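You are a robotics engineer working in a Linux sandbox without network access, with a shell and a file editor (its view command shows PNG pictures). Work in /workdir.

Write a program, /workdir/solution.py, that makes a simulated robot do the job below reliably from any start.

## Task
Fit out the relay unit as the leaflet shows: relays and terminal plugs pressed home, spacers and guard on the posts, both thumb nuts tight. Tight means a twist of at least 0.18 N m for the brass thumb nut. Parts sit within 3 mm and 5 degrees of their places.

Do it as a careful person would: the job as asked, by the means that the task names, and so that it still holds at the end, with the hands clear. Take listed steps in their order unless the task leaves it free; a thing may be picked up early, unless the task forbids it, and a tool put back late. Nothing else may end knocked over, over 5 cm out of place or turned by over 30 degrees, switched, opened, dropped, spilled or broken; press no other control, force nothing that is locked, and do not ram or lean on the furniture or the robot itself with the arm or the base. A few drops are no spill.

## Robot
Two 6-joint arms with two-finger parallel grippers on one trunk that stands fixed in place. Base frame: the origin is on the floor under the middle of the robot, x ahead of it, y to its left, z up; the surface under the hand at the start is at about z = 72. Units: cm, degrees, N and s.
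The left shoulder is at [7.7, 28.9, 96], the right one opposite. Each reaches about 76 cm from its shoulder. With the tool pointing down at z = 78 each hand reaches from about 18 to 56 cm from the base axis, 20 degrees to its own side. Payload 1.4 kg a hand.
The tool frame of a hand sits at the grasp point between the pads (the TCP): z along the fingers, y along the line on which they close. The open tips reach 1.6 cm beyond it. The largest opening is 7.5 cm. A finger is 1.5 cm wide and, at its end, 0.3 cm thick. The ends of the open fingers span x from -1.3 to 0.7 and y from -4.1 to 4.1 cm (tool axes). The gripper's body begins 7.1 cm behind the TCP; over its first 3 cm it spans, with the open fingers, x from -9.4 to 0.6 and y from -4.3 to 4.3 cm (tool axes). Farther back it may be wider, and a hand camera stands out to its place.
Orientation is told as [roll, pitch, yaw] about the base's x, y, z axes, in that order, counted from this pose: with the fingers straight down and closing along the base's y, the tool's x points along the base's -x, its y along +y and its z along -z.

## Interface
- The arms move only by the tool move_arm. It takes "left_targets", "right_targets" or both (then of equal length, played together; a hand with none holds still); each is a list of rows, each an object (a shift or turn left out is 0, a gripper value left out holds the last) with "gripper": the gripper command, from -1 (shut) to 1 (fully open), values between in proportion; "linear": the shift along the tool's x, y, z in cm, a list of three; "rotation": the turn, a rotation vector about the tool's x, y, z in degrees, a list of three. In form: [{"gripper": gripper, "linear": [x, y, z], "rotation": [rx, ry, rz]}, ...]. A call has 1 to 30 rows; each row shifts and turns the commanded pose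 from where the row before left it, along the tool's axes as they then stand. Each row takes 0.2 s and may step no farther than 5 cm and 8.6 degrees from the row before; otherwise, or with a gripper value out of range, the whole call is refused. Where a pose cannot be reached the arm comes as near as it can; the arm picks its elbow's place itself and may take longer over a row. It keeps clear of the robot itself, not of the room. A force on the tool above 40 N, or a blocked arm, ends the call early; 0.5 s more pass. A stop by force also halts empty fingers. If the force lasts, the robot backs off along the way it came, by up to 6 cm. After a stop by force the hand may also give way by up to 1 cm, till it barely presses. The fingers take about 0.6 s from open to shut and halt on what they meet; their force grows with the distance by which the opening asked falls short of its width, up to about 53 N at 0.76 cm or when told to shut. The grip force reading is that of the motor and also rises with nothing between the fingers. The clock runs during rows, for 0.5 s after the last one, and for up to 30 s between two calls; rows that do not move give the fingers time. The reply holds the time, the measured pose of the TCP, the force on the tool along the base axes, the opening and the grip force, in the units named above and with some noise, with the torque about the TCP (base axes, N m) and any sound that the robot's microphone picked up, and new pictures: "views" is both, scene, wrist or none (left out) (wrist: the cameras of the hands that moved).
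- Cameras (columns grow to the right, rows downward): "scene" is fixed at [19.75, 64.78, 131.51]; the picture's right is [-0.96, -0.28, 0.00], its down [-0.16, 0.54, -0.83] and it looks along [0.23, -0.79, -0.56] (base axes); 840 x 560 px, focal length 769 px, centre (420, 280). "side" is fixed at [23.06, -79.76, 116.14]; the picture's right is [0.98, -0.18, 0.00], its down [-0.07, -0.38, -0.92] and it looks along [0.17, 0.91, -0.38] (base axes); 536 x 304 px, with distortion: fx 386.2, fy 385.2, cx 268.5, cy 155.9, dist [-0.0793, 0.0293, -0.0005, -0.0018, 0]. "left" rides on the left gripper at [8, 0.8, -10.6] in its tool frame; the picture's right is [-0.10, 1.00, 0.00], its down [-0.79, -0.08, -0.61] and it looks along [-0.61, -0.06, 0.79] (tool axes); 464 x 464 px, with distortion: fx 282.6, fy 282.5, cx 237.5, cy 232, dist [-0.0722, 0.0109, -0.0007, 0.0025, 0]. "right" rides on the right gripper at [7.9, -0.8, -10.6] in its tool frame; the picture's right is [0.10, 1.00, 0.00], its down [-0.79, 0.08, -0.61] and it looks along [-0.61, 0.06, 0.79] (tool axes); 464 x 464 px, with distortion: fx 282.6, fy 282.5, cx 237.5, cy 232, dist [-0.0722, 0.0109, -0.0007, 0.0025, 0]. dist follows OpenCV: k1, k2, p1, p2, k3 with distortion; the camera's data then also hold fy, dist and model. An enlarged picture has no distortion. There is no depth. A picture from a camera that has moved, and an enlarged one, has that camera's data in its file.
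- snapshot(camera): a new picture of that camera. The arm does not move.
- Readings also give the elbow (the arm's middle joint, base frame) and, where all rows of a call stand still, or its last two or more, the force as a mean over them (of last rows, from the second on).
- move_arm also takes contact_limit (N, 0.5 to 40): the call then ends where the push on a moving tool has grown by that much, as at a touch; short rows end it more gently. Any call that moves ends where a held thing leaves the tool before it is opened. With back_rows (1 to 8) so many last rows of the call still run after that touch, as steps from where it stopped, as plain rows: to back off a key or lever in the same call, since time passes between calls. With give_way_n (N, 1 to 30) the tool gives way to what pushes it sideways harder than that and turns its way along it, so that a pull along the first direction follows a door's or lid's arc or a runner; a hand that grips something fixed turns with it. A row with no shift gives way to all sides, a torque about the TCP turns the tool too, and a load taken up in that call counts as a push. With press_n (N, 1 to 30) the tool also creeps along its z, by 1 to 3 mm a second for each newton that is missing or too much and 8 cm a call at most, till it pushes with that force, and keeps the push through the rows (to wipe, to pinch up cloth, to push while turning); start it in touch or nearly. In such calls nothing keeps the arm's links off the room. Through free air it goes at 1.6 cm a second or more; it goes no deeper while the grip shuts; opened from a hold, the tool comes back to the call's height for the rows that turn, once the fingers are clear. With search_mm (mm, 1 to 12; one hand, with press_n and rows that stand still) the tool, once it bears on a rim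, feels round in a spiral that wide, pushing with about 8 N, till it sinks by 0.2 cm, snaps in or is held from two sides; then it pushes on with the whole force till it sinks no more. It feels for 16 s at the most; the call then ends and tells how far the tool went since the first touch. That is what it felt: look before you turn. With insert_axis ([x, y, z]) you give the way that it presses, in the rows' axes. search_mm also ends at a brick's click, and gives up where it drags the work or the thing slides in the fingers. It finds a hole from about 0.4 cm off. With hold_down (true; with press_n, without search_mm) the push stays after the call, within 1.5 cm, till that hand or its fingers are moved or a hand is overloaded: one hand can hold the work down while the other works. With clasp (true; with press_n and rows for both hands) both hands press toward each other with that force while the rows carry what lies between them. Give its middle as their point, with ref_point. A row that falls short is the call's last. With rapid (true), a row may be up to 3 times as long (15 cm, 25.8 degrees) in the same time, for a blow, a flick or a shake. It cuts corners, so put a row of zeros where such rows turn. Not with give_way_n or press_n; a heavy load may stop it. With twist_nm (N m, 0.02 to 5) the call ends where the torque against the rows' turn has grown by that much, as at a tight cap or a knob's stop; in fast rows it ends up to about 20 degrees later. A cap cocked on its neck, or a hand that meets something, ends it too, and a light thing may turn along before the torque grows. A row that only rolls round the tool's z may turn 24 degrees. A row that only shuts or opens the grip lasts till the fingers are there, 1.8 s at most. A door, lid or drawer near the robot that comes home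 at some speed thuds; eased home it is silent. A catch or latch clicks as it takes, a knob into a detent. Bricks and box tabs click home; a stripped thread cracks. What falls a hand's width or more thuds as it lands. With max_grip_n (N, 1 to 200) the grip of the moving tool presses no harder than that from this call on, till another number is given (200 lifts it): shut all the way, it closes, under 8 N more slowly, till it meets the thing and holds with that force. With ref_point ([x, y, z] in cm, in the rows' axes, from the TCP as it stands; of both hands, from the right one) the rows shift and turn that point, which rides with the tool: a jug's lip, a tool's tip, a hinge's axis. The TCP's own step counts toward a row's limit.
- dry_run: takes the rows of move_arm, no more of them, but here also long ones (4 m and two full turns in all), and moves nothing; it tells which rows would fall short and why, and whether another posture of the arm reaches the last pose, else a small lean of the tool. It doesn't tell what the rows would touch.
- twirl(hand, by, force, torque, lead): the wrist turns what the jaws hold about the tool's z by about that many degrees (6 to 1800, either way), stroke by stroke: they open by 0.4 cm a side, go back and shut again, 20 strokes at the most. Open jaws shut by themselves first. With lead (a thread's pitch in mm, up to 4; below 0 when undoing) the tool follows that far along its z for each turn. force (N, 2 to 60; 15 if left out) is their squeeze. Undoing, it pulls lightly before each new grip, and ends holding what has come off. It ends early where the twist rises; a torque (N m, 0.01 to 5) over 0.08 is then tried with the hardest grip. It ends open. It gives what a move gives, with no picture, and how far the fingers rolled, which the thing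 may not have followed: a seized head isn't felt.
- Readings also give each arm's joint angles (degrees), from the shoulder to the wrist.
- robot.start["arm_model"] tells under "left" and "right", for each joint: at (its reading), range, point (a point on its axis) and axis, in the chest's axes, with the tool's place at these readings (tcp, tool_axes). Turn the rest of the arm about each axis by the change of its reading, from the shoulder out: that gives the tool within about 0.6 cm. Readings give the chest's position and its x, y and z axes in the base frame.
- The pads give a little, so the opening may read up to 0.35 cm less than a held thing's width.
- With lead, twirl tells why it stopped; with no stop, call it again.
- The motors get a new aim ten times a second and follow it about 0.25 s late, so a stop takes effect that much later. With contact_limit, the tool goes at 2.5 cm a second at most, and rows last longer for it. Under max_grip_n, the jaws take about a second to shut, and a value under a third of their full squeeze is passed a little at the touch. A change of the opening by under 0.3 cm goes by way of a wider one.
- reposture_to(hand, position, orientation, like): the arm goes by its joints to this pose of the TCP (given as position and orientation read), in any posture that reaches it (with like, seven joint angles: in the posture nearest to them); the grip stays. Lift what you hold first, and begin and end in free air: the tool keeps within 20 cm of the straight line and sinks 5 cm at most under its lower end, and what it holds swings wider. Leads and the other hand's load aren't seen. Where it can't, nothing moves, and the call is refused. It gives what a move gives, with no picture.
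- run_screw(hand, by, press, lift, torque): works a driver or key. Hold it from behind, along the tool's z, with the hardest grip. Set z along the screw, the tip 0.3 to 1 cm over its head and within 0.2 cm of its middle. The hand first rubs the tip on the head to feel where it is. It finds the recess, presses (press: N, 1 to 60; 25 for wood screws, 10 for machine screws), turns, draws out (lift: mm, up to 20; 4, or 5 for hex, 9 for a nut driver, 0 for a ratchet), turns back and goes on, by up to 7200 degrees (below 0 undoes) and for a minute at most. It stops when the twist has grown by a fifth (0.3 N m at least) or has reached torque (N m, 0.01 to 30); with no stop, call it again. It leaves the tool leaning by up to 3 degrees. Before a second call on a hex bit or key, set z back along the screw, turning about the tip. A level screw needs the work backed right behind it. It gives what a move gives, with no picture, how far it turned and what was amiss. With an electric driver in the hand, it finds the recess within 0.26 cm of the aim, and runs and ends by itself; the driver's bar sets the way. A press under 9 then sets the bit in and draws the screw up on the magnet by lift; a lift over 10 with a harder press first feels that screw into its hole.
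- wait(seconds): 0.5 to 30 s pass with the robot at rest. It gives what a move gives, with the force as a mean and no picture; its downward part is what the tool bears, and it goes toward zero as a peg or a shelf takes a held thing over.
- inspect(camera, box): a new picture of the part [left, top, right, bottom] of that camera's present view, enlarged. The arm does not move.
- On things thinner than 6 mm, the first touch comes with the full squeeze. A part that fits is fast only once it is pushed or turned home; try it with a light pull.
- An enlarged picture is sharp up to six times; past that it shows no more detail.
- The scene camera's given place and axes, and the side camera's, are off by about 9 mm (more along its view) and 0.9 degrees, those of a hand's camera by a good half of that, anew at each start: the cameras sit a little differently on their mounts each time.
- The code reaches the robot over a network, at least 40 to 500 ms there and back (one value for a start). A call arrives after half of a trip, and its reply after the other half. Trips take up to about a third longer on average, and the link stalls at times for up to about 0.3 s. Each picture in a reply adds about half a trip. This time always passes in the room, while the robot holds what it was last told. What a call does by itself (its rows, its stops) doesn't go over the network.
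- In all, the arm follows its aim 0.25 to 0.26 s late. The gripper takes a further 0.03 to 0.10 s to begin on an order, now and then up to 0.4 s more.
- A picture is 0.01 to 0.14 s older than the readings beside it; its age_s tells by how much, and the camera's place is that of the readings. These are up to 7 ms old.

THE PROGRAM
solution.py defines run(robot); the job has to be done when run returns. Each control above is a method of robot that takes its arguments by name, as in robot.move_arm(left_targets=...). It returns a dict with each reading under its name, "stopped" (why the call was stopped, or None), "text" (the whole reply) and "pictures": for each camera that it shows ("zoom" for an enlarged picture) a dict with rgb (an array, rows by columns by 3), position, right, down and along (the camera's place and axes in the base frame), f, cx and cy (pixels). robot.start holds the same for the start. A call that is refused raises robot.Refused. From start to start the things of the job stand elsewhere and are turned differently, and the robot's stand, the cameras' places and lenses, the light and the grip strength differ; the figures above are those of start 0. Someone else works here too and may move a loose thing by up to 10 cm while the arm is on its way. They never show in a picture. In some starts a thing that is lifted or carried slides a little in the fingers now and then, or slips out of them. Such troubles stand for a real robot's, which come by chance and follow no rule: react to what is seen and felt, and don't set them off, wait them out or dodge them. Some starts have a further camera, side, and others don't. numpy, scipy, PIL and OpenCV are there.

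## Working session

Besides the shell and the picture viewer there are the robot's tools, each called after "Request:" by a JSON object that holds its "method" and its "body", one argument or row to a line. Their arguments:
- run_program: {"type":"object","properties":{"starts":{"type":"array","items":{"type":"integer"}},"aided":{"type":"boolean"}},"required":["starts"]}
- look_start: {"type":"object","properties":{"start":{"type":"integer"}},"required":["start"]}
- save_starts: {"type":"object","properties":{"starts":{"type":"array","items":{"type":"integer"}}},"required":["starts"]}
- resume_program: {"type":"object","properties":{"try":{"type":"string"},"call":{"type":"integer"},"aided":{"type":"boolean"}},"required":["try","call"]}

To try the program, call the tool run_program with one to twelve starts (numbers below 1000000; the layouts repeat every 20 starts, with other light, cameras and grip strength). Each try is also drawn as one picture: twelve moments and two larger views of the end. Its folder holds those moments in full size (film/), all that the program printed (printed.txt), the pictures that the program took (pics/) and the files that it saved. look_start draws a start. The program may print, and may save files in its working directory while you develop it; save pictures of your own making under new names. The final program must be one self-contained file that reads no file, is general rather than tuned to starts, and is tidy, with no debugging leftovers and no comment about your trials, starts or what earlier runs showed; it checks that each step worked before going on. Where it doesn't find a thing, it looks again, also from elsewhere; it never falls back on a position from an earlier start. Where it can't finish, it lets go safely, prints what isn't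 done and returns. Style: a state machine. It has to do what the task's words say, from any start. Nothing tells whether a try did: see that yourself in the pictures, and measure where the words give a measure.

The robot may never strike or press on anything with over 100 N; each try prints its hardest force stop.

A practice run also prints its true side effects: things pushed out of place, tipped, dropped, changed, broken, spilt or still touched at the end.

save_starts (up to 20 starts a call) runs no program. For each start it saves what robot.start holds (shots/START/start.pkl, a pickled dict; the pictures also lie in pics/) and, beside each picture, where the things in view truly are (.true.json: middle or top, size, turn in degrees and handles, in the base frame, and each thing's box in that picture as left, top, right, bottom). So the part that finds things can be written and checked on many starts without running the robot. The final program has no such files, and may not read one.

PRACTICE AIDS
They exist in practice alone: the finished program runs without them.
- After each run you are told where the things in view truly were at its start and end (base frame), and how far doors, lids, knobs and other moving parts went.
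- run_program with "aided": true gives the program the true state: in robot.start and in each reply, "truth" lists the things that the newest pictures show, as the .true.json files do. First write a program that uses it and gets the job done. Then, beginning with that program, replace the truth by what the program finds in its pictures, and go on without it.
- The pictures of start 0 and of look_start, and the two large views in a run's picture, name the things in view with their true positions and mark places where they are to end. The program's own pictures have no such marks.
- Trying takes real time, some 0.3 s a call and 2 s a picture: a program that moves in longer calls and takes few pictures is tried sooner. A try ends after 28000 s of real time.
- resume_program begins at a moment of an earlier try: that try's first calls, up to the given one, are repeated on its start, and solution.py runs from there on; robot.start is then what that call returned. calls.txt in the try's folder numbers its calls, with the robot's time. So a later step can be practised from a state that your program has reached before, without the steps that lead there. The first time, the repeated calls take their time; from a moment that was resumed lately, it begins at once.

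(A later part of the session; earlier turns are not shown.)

```bash
cd /workdir; cat src/a_geometry.py src/b_models.py
```

```text
import enum

import cv2
import numpy as np
from scipy.spatial import ConvexHull
from scipy.spatial.transform import Rotation

cv2.setNumThreads(1)

# ------------------------------------------------------------------ geometry
# Lengths are in cm and angles in degrees. A pose is a 4 x 4 matrix; most helpers take stacks of them.

EX, EY, EZ = np.eye(3)
RAD = np.pi / 180
POINTING_DOWN = np.diag([-1.0, 1.0, -1.0])


def norm(v):
    return np.linalg.norm(v, axis=-1)


def unit(v):
    v = np.asarray(v, float)
    return v / np.maximum(norm(v), 1e-12)[..., None]


def rotation(vector):
    vector = np.asarray(vector, float)
    return Rotation.from_rotvec(vector.reshape(-1, 3) * RAD).as_matrix().reshape(vector.shape[:-1] + (3, 3))


def rotation_vector(T):
    R = T[..., :3, :3]
    return Rotation.from_matrix(R.reshape(-1, 3, 3)).as_rotvec().reshape(R.shape[:-1]) / RAD


def pose(R=np.eye(3), p=(0.0, 0.0, 0.0)):
    R, p = np.asarray(R, float), np.asarray(p, float)
    T = np.zeros(np.broadcast_shapes(R.shape[:-2], p.shape[:-1]) + (4, 4))
    T[..., :3, :3], T[..., :3, 3], T[..., 3, 3] = R, p, 1
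    return T


def shift(x=0.0, y=0.0, z=0.0):
    return pose(p=(x, y, z))


def turn(axis, angle):
    return pose(rotation(np.multiply.outer(angle, axis)))


def inverse(T):
    R = np.swapaxes(T[..., :3, :3], -1, -2)
    return pose(R, -(R @ T[..., :3, 3:])[..., 0])


def apply(T, points):
    moved = np.asarray(points) @ np.swapaxes(T[..., :3, :3], -1, -2)
    return moved + (T[..., None, :3, 3] if T.ndim > 2 else T[:3, 3])


def twist(x):
    x = np.asarray(x, float)
    return pose(rotation(x[..., 3:]), x[..., :3])


def untwist(T):
    return np.concatenate([T[..., :3, 3], rotation_vector(T)], -1)


def inverse_twists(T):
    """The matrix that turns small twists in the outer frame into twists in the frame of T."""
    R = T[:3, :3].T
    return np.block([[R, R @ np.cross(T[:3, 3], np.eye(3)) * RAD], [np.zeros((3, 3)), R]])


def gap(A, B):
    """Distance and angle between two poses."""
    x = untwist(inverse(A) @ B)
    return norm(x[..., :3]), norm(x[..., 3:])


def between(A, B, count):
    """Poses along the straight way from A to B, without A."""
    return A @ twist(np.outer(np.arange(1, count + 1) / count, untwist(inverse(A) @ B)))


def angle_between(a, b):
    return np.arccos(np.clip((unit(a) * unit(b)).sum(-1), -1, 1)) / RAD


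def swing(a, b):
    """The smallest rotation that takes direction a to direction b."""
    return rotation(unit(np.cross(a, b)) * angle_between(a, b)[..., None])


def tool_pose(position, yaw=0.0, lean=0.0):
    """A tool that points down, leans toward its camera and is turned about the vertical."""
    return pose(rotation(EZ * yaw) @ rotation(-EY * lean) @ POINTING_DOWN, position)


# -------------------------------------------------------------------- shapes

def rectangle(x0, x1, y0, y1, z):
    return np.array([(x0, y0, z), (x1, y0, z), (x1, y1, z), (x0, y1, z)], float)


def circle(x, y, z, radius, corners=16):
    a = np.arange(corners) * 2 * np.pi / corners
    return np.c_[x + radius * np.cos(a), y + radius * np.sin(a), np.full(corners, z)]


def rounded(half_x, half_y, radius, z):
    a = (np.arange(4)[:, None] * 90 + np.linspace(0, 90, 4)).ravel() * RAD
    corners = np.repeat([(1, 1), (-1, 1), (-1, -1), (1, -1)], 4, axis=0) * (half_x - radius, half_y - radius)
    return np.c_[corners + radius * np.c_[np.cos(a), np.sin(a)], np.full(16, z)]


def face_planes(points):
    planes = ConvexHull(points).equations
    return planes[np.unique(planes.round(4), axis=0, return_index=True)[1]]


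def scatter(polygon, count):
    """Evenly spread points on a convex polygon."""
    a, b = polygon[1:-1] - polygon[0], polygon[2:] - polygon[0]
    share = np.r_[0, np.cumsum(norm(np.cross(a, b)) + 1e-12)]
    place = np.interp((np.arange(count) + 0.5) / max(count, 1) * share[-1], share, np.arange(len(share)))
    k, far, side = place.astype(int), np.sqrt(place % 1)[:, None], (np.arange(count)[:, None] * 0.618034 + 0.5) % 1
    return polygon[0] + far * (a[k] * side + b[k] * (1 - side))


def area_vector(polygon):
    return np.cross(polygon, np.roll(polygon, -1, 0)).sum(0) / 2


class Shape:
    """A rigid thing as a camera sees it: edges, coloured spots on its surface, and convex solids."""

    def __init__(self, grain=0.2):
        self.grain = grain
        self.solids, self.lines, self.spots, self.variants = [], [], [], [self]

    def include(self, other, T, density=1.0):
        """Adds another shape at the pose T, with its points that much thinned out."""
        R = T[:3, :3]
        self.lines += [(apply(T, a), apply(T, b), R @ left, R @ right, blended, length * density)
                       for a, b, left, right, blended, length in other.lines]
        self.spots += [(apply(T, p), R @ normal, colour, area / density ** 2)
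                       for p, normal, colour, area in other.spots[::round(density ** -2)]]
        self.solids += [(apply(T, corners), planes @ inverse(T)) for corners, planes in other.solids]
        return self

    def line(self, a, b, left, right, blended=False):
        self.lines.append((a, b, left, right, blended, norm(b - a) / (0.6 * self.grain)))

    def face(self, polygon, normal, colour, weight=1.0, fineness=1.0):
        area = norm(area_vector(polygon))
        if colour and area > 0.01:
            count = max(1, round(area * fineness / self.grain ** 2))
            self.spots += [(p, normal, colour, weight * area / count) for p in scatter(polygon, count)]

    def loft(self, rings, colour, top=None, smooth=False, blended=(), unseen=()):
        """A convex solid through rings of corners. Smooth sides and blended rings show only as an outline."""
        rings = np.array(rings, float)
        count, centre = rings.shape[1], rings.mean((0, 1))

        def outward(polygon, tint):
            normal = unit(area_vector(polygon))
            normal *= np.sign(normal @ (polygon.mean(0) - centre))
            self.face(polygon, normal, tint)
            return normal

        sides = [[outward(np.array([a[i - 1], a[i], b[i], b[i - 1]]), colour) for i in range(count)]
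                 for a, b in zip(rings, rings[1:])]
        normals = [[outward(rings[0], top or colour)] * count] + sides + [[outward(rings[-1], top or colour)] * count]
        for k, ring in enumerate(rings):
            for i in range(count):
                if k not in unseen:
                    self.line(ring[i - 1], ring[i], normals[k][i], normals[k + 1][i], k in blended)
                if k < len(sides):
                    self.line(ring[i], rings[k + 1][i], sides[k][i], sides[k][(i + 1) % count], smooth)
        self.solids.append((rings.reshape(-1, 3), face_planes(rings.reshape(-1, 3))))

    def block(self, x0, x1, y0, y1, z0, z1, colour, **options):
        self.loft([rectangle(x0, x1, y0, y1, z) for z in (z0, z1)], colour, **options)

    def rod(self, x, y, z0, z1, radius, colour, corners=24, **options):
        self.loft([circle(x, y, z, radius, corners) for z in (z0, z1)], colour, smooth=True, **options)

    def mark(self, polygon, normal, colour, weight=2.0):
        """A flat patch of another colour."""
        polygon = np.array(polygon, float)
        inward = np.cross(area_vector(polygon), np.roll(polygon, -1, 0) - polygon)
        if self.spots:
            offsets = np.array([spot[0] for spot in self.spots])[:, None] - polygon
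            covered = ((offsets * inward).sum(-1) > 0).all(1) & (abs(offsets[:, 0] @ normal) < 0.1)
            self.spots = [spot for spot, gone in zip(self.spots, covered) if not gone]
        self.face(polygon, normal, colour, weight, 2)
        for i in range(len(polygon)):
            self.line(polygon[i - 1], polygon[i], normal, normal)

    def finish(self):
        a, b, left, right, blended, length = map(np.array, zip(*self.lines))
        counts = np.maximum(1, np.round(length)).astype(int)
        k = np.repeat(np.arange(len(a)), counts)
        along = np.concatenate([(np.arange(c) + 0.5) / c for c in counts])[:, None]
        self.edge, self.tangent = a[k] + (b - a)[k] * along, unit(b - a)[k]
        self.edge_normals, self.blended = np.stack([left[k], right[k]]), blended[k]
        self.edge_weight = np.minimum(1, length / counts)[k]
        self.corners = np.concatenate([corners for corners, _ in self.solids] or [self.edge])
        self.bounds = np.array([self.corners.min(0), self.corners.max(0)])
        self.centre, self.radius = self.bounds.mean(0), norm(np.ptp(self.bounds, axis=0)) / 2
        if self.spots:
            spot, normal, colour, area = map(np.array, zip(*self.spots))
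            bare = np.flatnonzero(~self.hides(spot + 0.03 * normal, spot + 0.04 * normal))
            bare = np.random.default_rng(0).permutation(bare)
            self.spot, self.spot_normal, self.spot_area = spot[bare], normal[bare], area[bare]
            self.colours, self.spot_colour = np.unique(colour[bare], return_inverse=True)
        return self

    def hides(self, points, eye):
        """Which points have a solid between them and the eye."""
        hidden = np.zeros(len(points), bool)
        for _, planes in self.solids:
            a = points @ planes[:, :3].T + planes[:, 3] + 0.012
            b = eye @ planes[:, :3].T + planes[:, 3] + 0.012
            t = a / np.where(a == b, 1e-12, a - b)
            enter = np.where(a > 0, np.where(b <= 0, t, 2), 0).max(1)
            hidden |= enter < np.where((a <= 0) & (b > 0), t, 1).min(1)
        return hidden


# ----------------------------------------------------------- the job's things
# The work frame has its origin in the middle of the circuit board's top, x away from the robot and z up.
# A part's frame has its origin in the middle of the face it is seated on, and the work frame's axes once fitted.

TABLE_Z, BOARD_Z = -1.96, -1.06
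TABLE = (-21.2, 27.5, -31.7, 24.2)
BOARD = (-17.17, 6.63, -24.86, 19.86)
SOCKET_X, SOCKET_YS, SOCKET_Z = 1.8, (-3.7, 0.0, 3.7), 1.0
RELAY_PINS = ((-0.8, 0.65), (-0.8, -0.65), (0.8, 0.35), (0.8, -0.35))
HEADER_X, HEADER_PITCH, HEADER_Z = -2.89, 0.875, 0.77
HEADERS = {'orange': (5.0, 2), 'green': (0.5, 3), 'blue': (-4.6, 4)}
POST_X, POST_YS, POST_Z = 1.8, (-6.8, 6.8), 6.6
SPACER_HEIGHT, GUARD_THICKNESS, NUT_HEIGHT, THREAD = 4.9, 0.35, 1.3, 0.62
LEAFLET_WIDTH, LEAFLET_TOP = 42.0, np.array([13.6, 0.0, 29.0])


def header_offsets(ways):
    return (np.arange(ways) - (ways - 1) / 2) * HEADER_PITCH


def unit_shape(board=False):
    """The bare relay unit, alone or where it first stands on its wooden board."""
    s = Shape(1.2)
    if board:
        s.block(*BOARD, TABLE_Z, BOARD_Z, None, unseen=(0,))
        s.face(rectangle(*BOARD, BOARD_Z), EZ, 'wood', 0.15, 0.25)
    s.grain = 0.45
    s.block(-5.28, 5.28, -8.48, 8.48, BOARD_Z, -0.58, None)
    s.block(-4.8, 4.8, -8.0, 8.0, -0.16, 0.0, None, unseen=(0,))
    s.face(rectangle(-4.8, 4.8, -8.0, 8.0, 0.0), EZ, 'circuit', 1.0, 0.5)
    for y in SOCKET_YS:
        s.block(SOCKET_X - 1.4, SOCKET_X + 1.4, y - 1.1, y + 1.1, 0.0, SOCKET_Z, 'dark')
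    for colour, (y, ways) in HEADERS.items():
        half = ways * HEADER_PITCH / 2 + 0.38
        s.mark(rectangle(HEADER_X - 0.97, HEADER_X + 0.97, y - half, y + half, 0.0), EZ, colour)
        for offset in header_offsets(ways):
            s.rod(HEADER_X, y + offset, 0.1, HEADER_Z, 0.13, None, 12, unseen=(0, 1))
    for y in POST_YS:
        s.rod(POST_X, y, 0.0, POST_Z - 0.25, 0.3, None, unseen=(0, 1))
        for x in (-4.09, 4.09):
            s.mark(circle(x, 7.29 * np.sign(y), 0.06, 0.355), EZ, None)
    return s.finish()


def relay_shape():
    s, height, radius = Shape(), 3.375, 0.14
    s.block(-1.33, 1.33, -1.03, 1.03, 0.0, 0.417, 'dark')
    rings = [rounded(1.35 - radius * (1 - c), 1.05 - radius * (1 - c), radius * max(c, 0.05), height - radius * (1 - up))
             for c, up in ((1, 0), (0.866, 0.5), (0.5, 0.866), (0, 1))]
    s.loft([rounded(1.35, 1.05, radius, 0.417)] + rings, 'yellow', smooth=True, blended=(1, 2, 3, 4), unseen=(0,))
    s.spots = [spot for spot in s.spots if spot[0][2] < height - radius]
    s.mark(rectangle(-0.5, 1.27, -0.852, 0.852, height), EZ, 'pale', 1.3)
    s.block(-1.137, -0.697, -0.394, 0.394, height, height + 0.085, None)
    s.face(rectangle(-1.137, -0.697, -0.394, 0.394, height + 0.085), EZ, 'red', 4.0, 2)
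    for x, y in RELAY_PINS:
        s.loft([circle(x, y, z, r, 12) for z, r in ((0, 0.14), (-0.6, 0.14), (-0.72, 0.04))], None,
               smooth=True, blended=(1, 2), unseen=(0,))
    return s.finish()


def plug_shape(colour):
    s, ways = Shape(0.17), HEADERS[colour][1]
    half = ways * HEADER_PITCH / 2 + 0.15
    s.block(-0.75, 0.75, -half, half, 0.0, 2.0, colour)
    for y in header_offsets(ways):
        s.mark(circle(0, y, 2.035, 0.266), EZ, 'grey', 3.0)
        s.mark([(-0.75, y + side, z) for side, z in ((-0.25, 1.08), (0.25, 1.08), (0.25, 1.65), (-0.25, 1.65))],
               -EX, 'black', 3.0)
    return s.finish()


def spacer_shape():
    s = Shape(0.17)
    s.rod(0, 0, 0, SPACER_HEIGHT, 0.712, 'pale')
    for z, normal in ((0, -EZ), (SPACER_HEIGHT, EZ)):
        s.mark(circle(0, 0, z, 0.347), normal, None)
    return s.finish()


def nut_shape():
    """The nut counts as round; its variants have the corners of its rim turned every way."""
    s = Shape(0.17)
    s.rod(0, 0, 0, 0.4, 0.7, 'tarnish', unseen=(1,))
    s.rod(0, 0, 0.4, NUT_HEIGHT, 1.3, 'tarnish', 12, top='brass')
    for z, normal in ((0, -EZ), (NUT_HEIGHT, EZ)):
        s.mark(circle(0, 0, z, 0.335), normal, None)
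    s.variants += [Shape().include(s, turn(EZ, yaw)).finish() for yaw in range(5, 30, 5)]
    return s.finish()


def guard_shape():
    s = Shape(0.4)
    s.block(-1.88, 1.88, -7.985, 7.985, 0.0, GUARD_THICKNESS, None, top='metal')
    for x in (-1.88, 1.73):
        s.block(x, x + 0.15, -5.8, 5.8, -0.74, 0.0, None, unseen=(1,))
    for y in POST_YS:
        s.mark(circle(0, y, GUARD_THICKNESS, 0.375, 24), EZ, None)
    return s.finish()


def leaflet_shape():
    """The leaflet's panel and the table round its foot, from the middle of its lower edge."""
    s, half = Shape(0.7), LEAFLET_WIDTH / 2
    up = unit(LEAFLET_TOP)
    normal = np.cross(up, EY)
    s.face(np.array([-half * EY, half * EY, half * EY + up, up - half * EY]), normal, 'pale', 0.5)
    s.face(rectangle(-1, 0, -half, half, 0), EZ, 'table', 0.5)
    s.line(-half * EY, half * EY, normal, normal)
    for side in (-1, 1):
        end, inside = side * half * EY, side * (half - 1.5) * EY
        s.face(np.array([end, inside, inside + 4 * up, end + 4 * up]), normal, 'pale', 3.0, 4)
        s.face(rectangle(0, 4, side * half, side * (half + 1.5), 0), EZ, 'table', 3.0, 4)
        s.line(end, end + 20 * up, normal, normal)
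    corners = np.array([edge + side * half * EY for edge in (0 * up, LEAFLET_TOP, 15 * EX) for side in (-1, 1)])
    s.solids.append((corners, face_planes(corners)))
    return s.finish()


def finger_shape(opening):
    """Both fingers in the tool frame, with the edges that the hand's camera sees against the background."""
    outline = np.array([(0.58, 2.154, -4.5), (0.561, 0.762, -1.1), (0.58, 0.274, 1.6), (0.58, 0, 1.6),
                        (-0.555, 0.009, 1.6), (-2.0, 0.022, 0), (-3.87, 0.153, -2)])
    tip = np.r_[outline[1:6], [(0.58, 0, -1.1), (-0.555, 0.274, 1.6), (-2.0, 0.5, 0), (-3.0, 0, -1.1), (-3.0, 0.76, -1.1)]]
    root = np.r_[tip[tip[:, 2] == -1.1], rectangle(-6.5, 0.58, 0, 2.154, -4.5), rectangle(-9.4, 0.58, 0, 2.4, -5.8)]
    s = Shape(0.25)
    for side in (-1, 1):
        line, *solids = ((points + EY * opening / 2) * (1, side, 1) for points in (outline, tip, root))
        for a, b in zip(line, line[1:]):
            s.line(a, b, EX, EX)
        s.solids += [(corners, face_planes(corners)) for corners in solids]
    body = np.r_[rectangle(-9.4, 0.7, -6.2, 6.2, -5.8), rectangle(-9.4, 0.7, -6.2, 6.2, -10)]
    s.solids.append((body, face_planes(body)))
    return s.finish()
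```

```bash
cd /workdir; cat src/c_vision.py src/d_kin.py
```

```text
# -------------------------------------------------------------------- vision

def above(x, level, width):
    return np.clip((x - level) / width, -1, 1)


def below(x, level, width):
    return np.clip((level - x) / width, -1, 1)


def all_of(*tests):
    return np.minimum.reduce(tests)


# Each colour is a test, from -1 to 1, on log(red / green), log(blue / green) and the log brightness,
# all relative to the gripper's grey.
COLOURS = {
    'yellow': lambda r, b, v: all_of(below(b, -0.55, 0.12), below(r + 0.1 * b, 0.22, 0.06), above(r, -0.15, 0.1)),
    'brass': lambda r, b, v: all_of(below(b, -0.48, 0.08), below(r + 0.3 * b, 0.14, 0.06), above(r, -0.1, 0.1)),
    'tarnish': lambda r, b, v: np.maximum(COLOURS['brass'](r, b, v), np.minimum(below(v, 0.3, 0.3), below(b, 0, 0.1)) * 0.5),
    'orange': lambda r, b, v: all_of(above(r + 0.2 * b, 0.25, 0.07), below(b, -0.1, 0.1)),
    'red': lambda r, b, v: all_of(above(r, 0.28, 0.12), above(b + 0.5 * r, -0.35, 0.1)),
    'green': lambda r, b, v: all_of(below(r, -0.3, 0.12), below(b - 0.36 * r, -0.04, 0.06)),
    'circuit': lambda r, b, v: all_of(below(r, -0.14, 0.08), below(b, 0.0, 0.06)),
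    'blue': lambda r, b, v: all_of(above(b + 0.2 * r, 0.215, 0.035), below(r, -0.1, 0.1)),
    'wood': lambda r, b, v: all_of(below(b, -0.14, 0.08), above(b, -0.55, 0.1), above(r, -0.03, 0.06), below(r, 0.3, 0.06)),
    'table': lambda r, b, v: all_of(above(b, 0.1, 0.05), below(r, -0.14, 0.06), below(b + 0.2 * r, 0.215, 0.035)),
    'pale': lambda r, b, v: all_of(below(np.hypot(r, b), 0.2, 0.06), above(v, 0.22, 0.2)),
    'metal': lambda r, b, v: all_of(below(np.hypot(r + 0.03, b - 0.04), 0.19, 0.06), above(v, 0.1, 0.2)),
    'grey': lambda r, b, v: below(np.hypot(r, b), 0.27, 0.1),
    'dark': lambda r, b, v: all_of(below(v, 0.3, 0.25), below(np.hypot(r, b), 0.35, 0.15)),
    'black': lambda r, b, v: all_of(below(v, 0.0, 0.3), below(np.hypot(r, b), 0.35, 0.12)),
}


def log_colour(rgb):
    return np.log(rgb.astype(np.float32) + 12)


class View:
    """An undistorted picture with its camera's pose and a depth map of what is known to be in the way."""

    COARSE = 4

    def __init__(self, picture, T, grey):
        self.rgb, self.T, self.grey = picture['rgb'], T, grey
        self.f, self.c = picture['f'], np.array([picture['cx'], picture['cy']]) - 0.5
        self.size = np.array(self.rgb.shape[1::-1])
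        self.cover = np.zeros(self.size[::-1] // self.COARSE + 1, np.float32)
        self.masks, self.tone = {}, None

    def project(self, points):
        """Pixels for points in the camera's frame."""
        return points[..., :2] * (self.f / np.maximum(points[..., 2:], 0.1)) + self.c

    def pixels(self, points):
        return self.project(apply(inverse(self.T), points))

    def rays(self, pixels):
        flat = (np.asarray(pixels, float) - self.c) / self.f
        return np.concatenate([flat, np.ones(flat.shape[:-1] + (1,))], -1)

    def at_height(self, pixels, z):
        rays = self.rays(pixels) @ self.T[:3, :3].T
        return self.T[:3, 3] + rays * ((z - self.T[2, 3]) / np.minimum(rays[..., 2], -1e-3))[..., None]

    def obstruct(self, shape, T):
        """Notes that a shape hides what lies behind it."""
        M = inverse(self.T) @ T
        for corners, planes in shape.solids:
            X = apply(M, corners)
            if X[:, 2].max() < 1:
                continue
            cells = self.project(X) / self.COARSE
            (u0, v0), (u1, v1) = np.clip([cells.min(0) - 2, cells.max(0) + 2], 0, self.cover.shape[::-1]).astype(int)
            if u1 > u0 and v1 > v0:
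                rays = self.rays((np.stack(np.meshgrid(np.arange(u0, u1), np.arange(v0, v1)), -1) + 0.5) * self.COARSE)
                normals = planes[:, :3] @ M[:3, :3].T
                slope = rays @ normals.T
                depth = (normals @ M[:3, 3] - planes[:, 3] + 0.06) / np.where(slope == 0, 1e-9, slope)
                enter, leave = np.where(slope < 0, depth, 0.1).max(-1), np.where(slope >= 0, depth, 1e3).min(-1)
                patch = self.cover[v0:v1, u0:u1]
                patch[:] = np.maximum(patch, np.where(enter < leave, 1 / enter, 0))

    def blank(self, corners):
        """Takes the outline of these points out of the picture."""
        X = apply(inverse(self.T), corners)
        if X[:, 2].min() > 1:
            outline = cv2.convexHull(np.round((self.project(X) / self.COARSE - 0.5) * 16).astype(np.int32))
            cv2.fillConvexPoly(self.cover, outline, 1, shift=4)

    def discount_background(self, leaflet):
        """Takes no grey or white that is seen against the floor or the leaflet for a part."""
        rows, columns = self.mask('pale').shape
        pixels = np.stack(np.meshgrid(np.arange(columns), np.arange(rows)), -1) * 2
        x, y, _ = np.moveaxis(self.at_height(pixels, TABLE_Z), -1, 0)
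        pale = (x < TABLE[0]) | (x > TABLE[1]) | (y < TABLE[2]) | (y > TABLE[3])
        M, normal = inverse(leaflet) @ self.T, np.cross(LEAFLET_TOP, EY)
        rays = self.rays(pixels) @ M[:3, :3].T
        _, y, z = np.moveaxis(M[:3, 3] - rays * (M[:3, 3] @ normal / np.minimum(rays @ normal, -1e-3))[..., None], -1, 0)
        pale |= (abs(y) < LEAFLET_WIDTH / 2 + 0.3) & (z > -0.3) & (z < LEAFLET_TOP[2])
        for colour in ('pale', 'metal'):
            self.mask(colour)[pale] = np.minimum(self.mask(colour)[pale], 0)

    def keep_to_table(self):
        """Leaves out what is seen against known things."""
        self.cover[cv2.dilate((self.cover > 0).astype(np.uint8), np.ones((3, 3))) > 0] = 1

    def shows(self, points, border=4):
        """Pixels of points in the camera's frame, and which of them are in the picture and not covered."""
        u = self.project(points)
        inside = np.clip(u, border, self.size - 1 - border)
        cell = (inside * (1 / self.COARSE)).astype(int)
        free = self.cover[cell[..., 1], cell[..., 0]] * (points[..., 2] - 0.25) < 1
        return inside, free & (inside[..., 0] == u[..., 0]) & (inside[..., 1] == u[..., 1]) & (points[..., 2] > 1)

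    def mask(self, colour):
        """A colour's test for every other pixel."""
        if colour not in self.masks:
            small = cv2.resize(self.rgb, None, fx=0.5, fy=0.5, interpolation=cv2.INTER_AREA)
            red, green, blue = np.moveaxis(log_colour(small) - self.grey, -1, 0)
            test = COLOURS[colour](red - green, blue - green, np.maximum(np.maximum(red, green), blue))
            self.masks[colour] = cv2.GaussianBlur(test.astype(np.float32), (0, 0), 0.6).astype(np.float16)
        return self.masks[colour]

    def edges(self, u, across, reach):
        """Edges along short lines through the pixels u: at each half pixel, the contrast of an edge there and its offset."""
        steps = np.arange(-reach - 1.5, reach + 1.51, 0.5)
        grid = u[:, None] + steps[:, None] * across[:, None]
        along = (across[:, ::-1] * (-1.2, 1.2))[:, None]
        if self.tone is None:
            self.tone = np.sqrt(self.rgb.astype(np.float32) + 8) * 16
        profile = sum(cv2.remap(self.tone, (grid + k * along).astype(np.float32), None, cv2.INTER_LINEAR,
                                borderMode=cv2.BORDER_REPLICATE) for k in (-1, 0, 1))
        slope = norm(profile[:, 4:] + profile[:, 3:-1] - profile[:, 1:-3] - profile[:, :-4]) / 9
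        before, here, after = slope[:, :-2], slope[:, 1:-1], slope[:, 2:]
        offsets = steps[3:-3] + 0.5 * np.clip(0.5 * (before - after) / np.minimum(before - 2 * here + after, -1e-6), -1, 1)
        return here * ((here >= before) & (here > after)), offsets


def spread(T, pivot, axes, shifts, turns):
    """Own-frame twists of a pose: one for each shift along and turn about the given axes through the pivot."""
    axes = T[:3, :3].T @ axes
    lever = np.cross(apply(inverse(T), pivot), axes.T).T * RAD
    return np.block([[axes, lever], [np.zeros((3, 3)), axes]]) * np.r_[shifts, turns]


def colour_match(shape, views, poses, count=None):
    """For each pose, how much of the pictures its colours explain, how much it covers, and how much of that tells."""
    spots, normals = shape.spot[:count], shape.spot_normal[:count]
    area = shape.spot_area[:count] * len(shape.spot) / len(spots)
    explained = covered = telling = 0
    for view in views:
        M = inverse(view.T) @ poses
        X, eye = apply(M, spots), inverse(M)[..., :3, 3]
        u, seen = view.shows(X, 1)
        facing = np.maximum(eye @ normals.T - (spots * normals).sum(1), 0)
        size = area * facing * seen / np.maximum(X[..., 2], 1) ** 3
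        u = (u * 0.5).astype(int)
        tests = np.stack([view.mask(colour) for colour in shape.colours])[shape.spot_colour[:count], u[..., 1], u[..., 0]]
        explained, covered = explained + (size * tests).sum(-1), covered + size.sum(-1)
        telling = telling + (size * (tests != 0)).sum(-1)
    return explained, covered, telling


def anneal(shape, views, starts, twists, rounds=6, tries=60, count=250, step=1.0):
    """Moves each start by random mixes of its twists to where the colours match best."""
    random = np.random.default_rng(1)
    starts, twists = np.asarray(starts), np.asarray(twists)
    mean = np.zeros((len(starts), 1, 6))
    scale = np.tile(np.eye(6) * step, (len(starts), 1, 1))
    worth = 0.004 * colour_match(shape, views, starts, count)[1].mean()
    for _ in range(rounds):
        z = mean + random.normal(size=(len(starts), tries, 6)) @ scale
        z[:, :1] = mean
        poses = starts[:, None] @ twist(z @ np.swapaxes(twists, 1, 2))
        merit = np.array([colour_match(shape, views, row, count)[0] for row in poses]) - worth * (z * z).sum(-1)
        order = np.argsort(-merit, axis=1)
        elite = np.take_along_axis(z, order[:, :max(6, tries // 7), None], 1) - mean
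        variance = np.swapaxes(elite, 1, 2) @ elite / elite.shape[1]
        mean = mean + elite.mean(1, keepdims=True)
        scale = np.swapaxes(np.linalg.cholesky(0.6 * variance + 0.25 * np.swapaxes(scale, 1, 2) @ scale), 1, 2)
    best = np.arange(len(starts)), order[:, 0]
    return poses[best], merit[best]


class Outline:
    """The points on the edges of a shape at T that the pictures show."""

    def __init__(self, shape, views, T):
        self.views, rows = [], []
        for view in views:
            M = inverse(view.T) @ T
            eye = inverse(M)[:3, 3]
            a, b = (shape.edge_normals * unit(eye - shape.edge)).sum(-1)
            sharp = (np.maximum(a, b) > 0.12) & ((np.minimum(a, b) > 0.06) | (np.minimum(a, b) < 0))
            X = apply(M, shape.edge)
            u, seen = view.shows(X)
            k = np.flatnonzero(seen & np.where(shape.blended, a * b < 0, sharp))
            k = k[~shape.hides(shape.edge[k], eye)]
            if len(k) > 5:
                across = unit(view.project(X[k] + 0.01 * shape.tangent[k] @ M[:3, :3].T) - u[k])[:, ::-1] * (-1, 1)
                normals = np.c_[across * view.f, -((u[k] - view.c) * across).sum(1)] / X[k, 2:] @ view.T[:3, :3].T
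                self.views.append((view, u[k], across))
                rows.append((shape.edge[k], shape.edge_weight[k], normals, view.T[:3, 2] / X[k, 2:], view.T[:3, 3] + 0 * X[k]))
        if rows:
            self.points, self.share, self.normals, self.depths, self.eyes = map(np.concatenate, zip(*rows))
            self.weight = self.share * 4 / max(1, self.share.sum() / 40)

    def edges(self, reach):
        return map(np.concatenate, zip(*(view.edges(u, across, reach) for view, u, across in self.views)))

    def misses(self, T, offsets=0.0):
        """By how many pixels each point, with the shape at T, misses an edge at that offset, and the slopes of that."""
        normals = self.normals - self.depths * np.reshape(offsets, (-1, 1))
        own = normals @ T[:3, :3]
        return ((apply(T, self.points) - self.eyes) * normals).sum(1), np.c_[own, np.cross(self.points, own) * RAD]


def edge_strength(contrast):
    return np.clip((contrast - 2.5) / 10, 0, 1)


class Fit:
    """A pose that lays a shape's edges on those in the pictures, near a prior pose with the given twists."""

    def __init__(self, shape, views, start, prior, twists, reaches=(7, 4, 3, 2.5)):
        self.T, self.support, self.seen, self.information = start, 0.0, 0, np.zeros((6, 6))
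        whiten = np.linalg.inv(twists)
        for reach in reaches:
            outline = Outline(shape, views, self.T)
            if not outline.views:
                break
            contrast, offsets = outline.edges(reach)
            merit = np.minimum(contrast, 14 + 0.15 * contrast) * np.exp(-(offsets / reach) ** 2)
            best = np.arange(len(merit)), merit.argmax(1)
            strength = edge_strength(contrast[best])
            for k in range(4):
                miss, J = outline.misses(self.T, offsets[best])
                weight = outline.weight * strength / (1 + (miss * (3 + k) / reach) ** 2) ** 2
                self.information = J.T @ (J * weight[:, None])
                pull = J.T @ (weight * miss) + whiten.T @ whiten @ untwist(inverse(prior) @ self.T)
                self.T = self.T @ twist(-np.linalg.solve(self.information + whiten.T @ whiten, pull))
            self.seen = outline.share.sum()
            self.support = (outline.share * strength * (abs(miss) < 1.2)).sum() / self.seen
        self.surprise = norm(whiten @ untwist(inverse(prior) @ self.T))
        self.explained, self.covered, telling = colour_match(shape, views, self.T) if shape.spots else (0.0, 0.0, 0.0)
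        self.match = (self.explained + 0.05 * self.covered) / (telling + 0.1 * self.covered + 1e-9)


def edge_search(shape, views, prior, twists, count=2):
    """Lets many poses round a prior slide onto the nearest edges. Returns the best ones, with their merits."""
    outline = Outline(shape, views, prior)
    if not outline.views:
        return []
    J = outline.misses(prior)[1] @ twists
    reach = int(np.clip(3 * np.percentile(norm(J), 80), 8, 60))
    strength = edge_strength(next(outline.edges(reach))).astype(np.float32)
    products, rows = (J[:, :, None] * J[:, None]).reshape(-1, 36), np.arange(len(J))
    z = np.random.default_rng(0).normal(size=(160, 6)) * np.linspace(0, 2, 160)[:, None]
    for blur in (5, 4, 3, 2, 1.5, 1.2, 1, 1):
        steps = np.arange(-3 * blur, 3 * blur + 0.1, 0.5)[None]
        near, pull = (cv2.filter2D(strength, -1, np.exp(-0.5 * (steps / blur) ** 2) * factor, borderType=cv2.BORDER_CONSTANT)
                      for factor in (1, steps))
        cells = rows, np.clip(2 * (z @ J.T + reach) + 0.5, 0, 4 * reach).astype(int)
        hit = np.minimum(near[cells], 1)
        weight = outline.weight * hit / blur ** 2
        step = (weight * pull[cells] / (near[cells] + 1e-3)) @ J - z
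        z = z + np.linalg.solve((weight @ products).reshape(-1, 6, 6) + np.eye(6), step[..., None])[..., 0]
    merits, found = hit @ outline.share / outline.share.sum() - 0.004 * (z * z).sum(1), []
    for _ in range(count):
        best = merits.argmax()
        found.append((merits[best], prior @ twist(twists @ z[best])))
        merits[((z - z[best]) @ J.T).std(1) < 1.5] = -1
    return found


def refit(shape, views, prior, twists, rounds=6, tries=80):
    """The best fit near a prior pose, after a search by edges and that many rounds of a search by colour."""
    found = sorted(((merit, variant, T) for variant in shape.variants for merit, T in edge_search(variant, views, prior, twists)),
                   key=lambda found: -found[0])[:3]
    fits = [Fit(variant, views, T, prior, twists, (4, 3, 2.5)) for _, variant, T in found]
    shape = found[0][1] if found else shape
    fits.append(Fit(shape, views, anneal(shape, views, [prior], [twists], rounds, tries, 400)[0][0] if rounds else prior, prior, twists))
    scale = max(max(fit.covered for fit in fits), 1e-9)
    return max(fits, key=lambda fit: fit.support + 0.5 * fit.explained / scale - 0.004 * fit.surprise ** 2)


# ---------------------------------------------------------------- kinematics

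class Kinematics:
    """Closed-form kinematics in the joints azimuth, shoulder, elbow, wrist pitch, wrist yaw and roll."""

    MASSES = (1.5, 1.0, 0.45, 0.4, 0.7)

    def __init__(self, start, side):
        model = start['arm_model'][side]
        real = [0, 1, 3, 4, 5, 6]
        chest = np.array(start['chest position'])
        points, axes = np.array(model['point'])[real] + chest, unit(np.array(model['axis'])[real])
        tool = pose(Rotation.from_matrix(np.array(model['tool_axes']).T).as_matrix(), model['tcp'] + chest)
        wrist = points[5] + axes[5] * ((points[4] - points[5]) @ axes[5])
        self.base = np.r_[points[0, :2], points[1, 2]]
        self.offset = norm(points[1] - self.base)
        self.links = norm(np.diff([points[1], points[2], points[3], wrist], axis=0))
        self.wrist = apply(inverse(tool), wrist)
        signs = np.array([axes[0, 2], -1, 1, 1, 1, 1])
        limits = (np.array(model['range'])[real] - np.array(model['at'])[real, None]) * signs[:, None]
        limits = np.sort(limits, axis=1) + self.joints(tool)[:, None]
        limits[2, 0] = 0
        limits[4:] = np.outer(np.ptp(limits[4:], axis=1) / 2, (-1, 1))
        self.low, self.high = limits.T

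    def joints(self, T):
        """Joint angles for tool poses; the elbow angle is negative where a pose is too far."""
        upper, fore, hand = self.links
        R = T[..., :3, :3]
        wrist = T[..., :3, 3] + R @ self.wrist - self.base
        azimuth = np.arctan2(wrist[..., 1], wrist[..., 0])
        c, s = np.cos(azimuth)[..., None], np.sin(azimuth)[..., None]
        out, across, up = c * R[..., 0, :] + s * R[..., 1, :], c * R[..., 1, :] - s * R[..., 0, :], R[..., 2, :]
        pitch = np.arctan2(out[..., 2], -up[..., 2])
        ahead = np.cos(pitch)[..., None] * out + np.sin(pitch)[..., None] * up
        r = norm(wrist[..., :2]) - self.offset - hand * np.sin(pitch)
        h = wrist[..., 2] + hand * np.cos(pitch)
        cosine = (r * r + h * h - upper ** 2 - fore ** 2) / (2 * upper * fore)
        elbow = np.where(cosine < 1, np.arccos(np.clip(cosine, -1, 1)), 1 - cosine)
        shoulder = np.arctan2(h, r) + np.arctan2(fore * np.sin(elbow), upper + fore * np.cos(elbow))
        return np.stack([azimuth, shoulder, elbow, shoulder - elbow - pitch, np.arcsin(np.clip(across[..., 2], -1, 1)),
                         np.arctan2(ahead[..., 1], -ahead[..., 0])], -1) / RAD

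    def chain(self, q):
        """The tool pose, and a point and the axis of each joint."""
        azimuth, shoulder, elbow, wrist, yaw, roll = np.moveaxis(np.asarray(q) * RAD, -1, 0)[..., None]
        out, across = np.cos(azimuth) * EX + np.sin(azimuth) * EY, np.cos(azimuth) * EY - np.sin(azimuth) * EX
        pitch = shoulder - elbow - wrist
        along, ahead = np.sin(pitch) * out - np.cos(pitch) * EZ, np.cos(pitch) * out + np.sin(pitch) * EZ
        p1 = self.base + self.offset * out
        p2 = p1 + self.links[0] * (np.cos(shoulder) * out + np.sin(shoulder) * EZ)
        p3 = p2 + self.links[1] * (np.cos(shoulder - elbow) * out + np.sin(shoulder - elbow) * EZ)
        p4 = p3 + self.links[2] * along
        z, side = np.cos(yaw) * along + np.sin(yaw) * across, np.cos(yaw) * across - np.sin(yaw) * along
        R = np.stack([np.sin(roll) * side - np.cos(roll) * ahead, np.cos(roll) * side + np.sin(roll) * ahead, z], -1)
        points = np.stack([self.base + 0 * out, p1, p2, p3, p4, p4], -2)
        axes = np.stack([EZ + 0 * out, -across, across, across, ahead, z], -2)
        return pose(R, p4 - R @ self.wrist), points, axes

    def tool(self, q):
        return self.chain(q)[0]

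    def jacobian(self, q):
        """Shift and turn of the tool, in base axes, for a degree of each joint."""
        T, points, axes = self.chain(q)
        return np.r_[np.cross(axes, T[:3, 3] - points).T * RAD, axes.T]

    def load(self, q):
        """Torque of the arm's own weight on each joint (N m)."""
        T, points, axes = self.chain(q)
        hand = T[..., :3, 3] + T[..., :3, :3] @ (-3, 0, -9)
        ends = np.concatenate([points[..., 1:, :], hand[..., None, :]], -2)
        centres = (ends[..., :-1, :] + ends[..., 1:, :]) / 2
        centres[..., -1, :] = hand
        borne = np.triu(np.ones((6, 6)))[:, 1:] * self.MASSES
        lever = borne @ centres - borne.sum(1)[:, None] * points
        return (np.cross(lever, -0.0981 * EZ) * axes).sum(-1)

    def room(self, q):
        """How far the nearest joint is from its limit."""
        return np.minimum(q - self.low, self.high - q).min(-1)


class Calibration:
    """Where the tool and its camera truly are in the work frame, learnt from sightings of the unit.

    The parameters are joint offsets, the joints' sag under load, the pose of the arm's base and that of the hand.
    """

    USUAL = np.r_[-0.1, 0.7, 0, 0, 0.4, 0.2, 0, 0.066, 0.196, 0.5, 0, 0, 0, 0, -0.68, -0.26, -0.97, 0, 0, 0, -0.3, -0.45, 0, 0]
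    SIGMA = np.r_[0.4, 0.25, 0.3, 2, 2, 2.5, 0.01, 0.02, 0.04, 0.25, 0.5, 0.01, 4, 4, 0.3, 0.3, 0.25, 0.5, 0.4, 0.4, 0.7, [0.5] * 3]

    def __init__(self, kinematics, mount):
        self.kinematics, self.mount = kinematics, mount
        self.origin = np.array([48.0, -3.0, 73.96])
        self.sigma = self.SIGMA.copy()
        self.x, self.covariance = self.USUAL, np.diag(self.sigma ** 2)
        self.sightings = []

    def frame(self, x):
        base = self.kinematics.base
        return pose(p=base - self.origin) @ twist(x[12:18]) @ pose(p=-base)

    def bend(self, q, x):
        return x[:6] + x[6:12] * self.kinematics.load(q)

    def hand(self, x):
        return self.mount @ twist(x[18:]) @ inverse(self.mount)

    def tool(self, q, x=None):
        x = self.x if x is None else x
        return self.frame(x) @ self.kinematics.tool(q + self.bend(q, x)) @ self.hand(x)

    def camera(self, q, x=None):
        return self.tool(q, x) @ self.mount

    def joints(self, T):
        """The joint readings at which the tool is at T."""
        q = self.kinematics.joints(inverse(self.frame(self.x)) @ T @ inverse(self.hand(self.x)))
        return q - self.bend(q - self.bend(q, self.x), self.x)

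    def slopes(self, q):
        """How the unit seems to shift and turn with each parameter."""
        camera = self.camera(q)
        return np.stack([untwist(camera @ inverse(self.camera(q, self.x + step))) / 1e-3
                         for step in np.eye(24) * 1e-3], -1)

    def slack(self, q):
        """Covariance of what the parameters cannot explain."""
        twists = spread(np.eye(4), self.tool(q)[:3, 3], np.eye(3), [0.07] * 3, [0.15] * 3)
        return twists @ twists.T

    def doubt(self, q):
        """Twists by which the unit may seem to be off in a picture taken at q."""
        J = self.slopes(q)
        return np.linalg.cholesky(J @ self.covariance @ J.T + self.slack(q))

    def add(self, q, camera, information):
        noise = np.linalg.inv(3 * information + 1e-3 * np.eye(6)) + self.slack(q)
        self.sightings.append((q, camera, np.linalg.inv(np.linalg.cholesky(noise))))
        self.solve()

    def solve(self):
        q, cameras, whiten = map(np.array, zip(*self.sightings))
        for k in range(3):
            miss = (whiten @ untwist(self.camera(q) @ inverse(cameras))[..., None])[..., 0]
            trust = 1 / (1 + (miss ** 2).sum(1) / 20) if k else np.ones(len(q))
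            J = whiten @ self.slopes(q)
            self.covariance = np.linalg.inv(np.einsum('n,nij,nik', trust, J, J) + np.diag(self.sigma ** -2))
            pull = np.einsum('n,nij,ni', trust, J, miss) + (self.USUAL - self.x) / self.sigma ** 2
            self.x = self.x + self.covariance @ pull

    def fix_mount(self, mount):
        self.mount, self.sigma[18:] = mount, (0.07, 0.08, 0.12, 0.15, 0.1, 0.2)
        self.solve()
```

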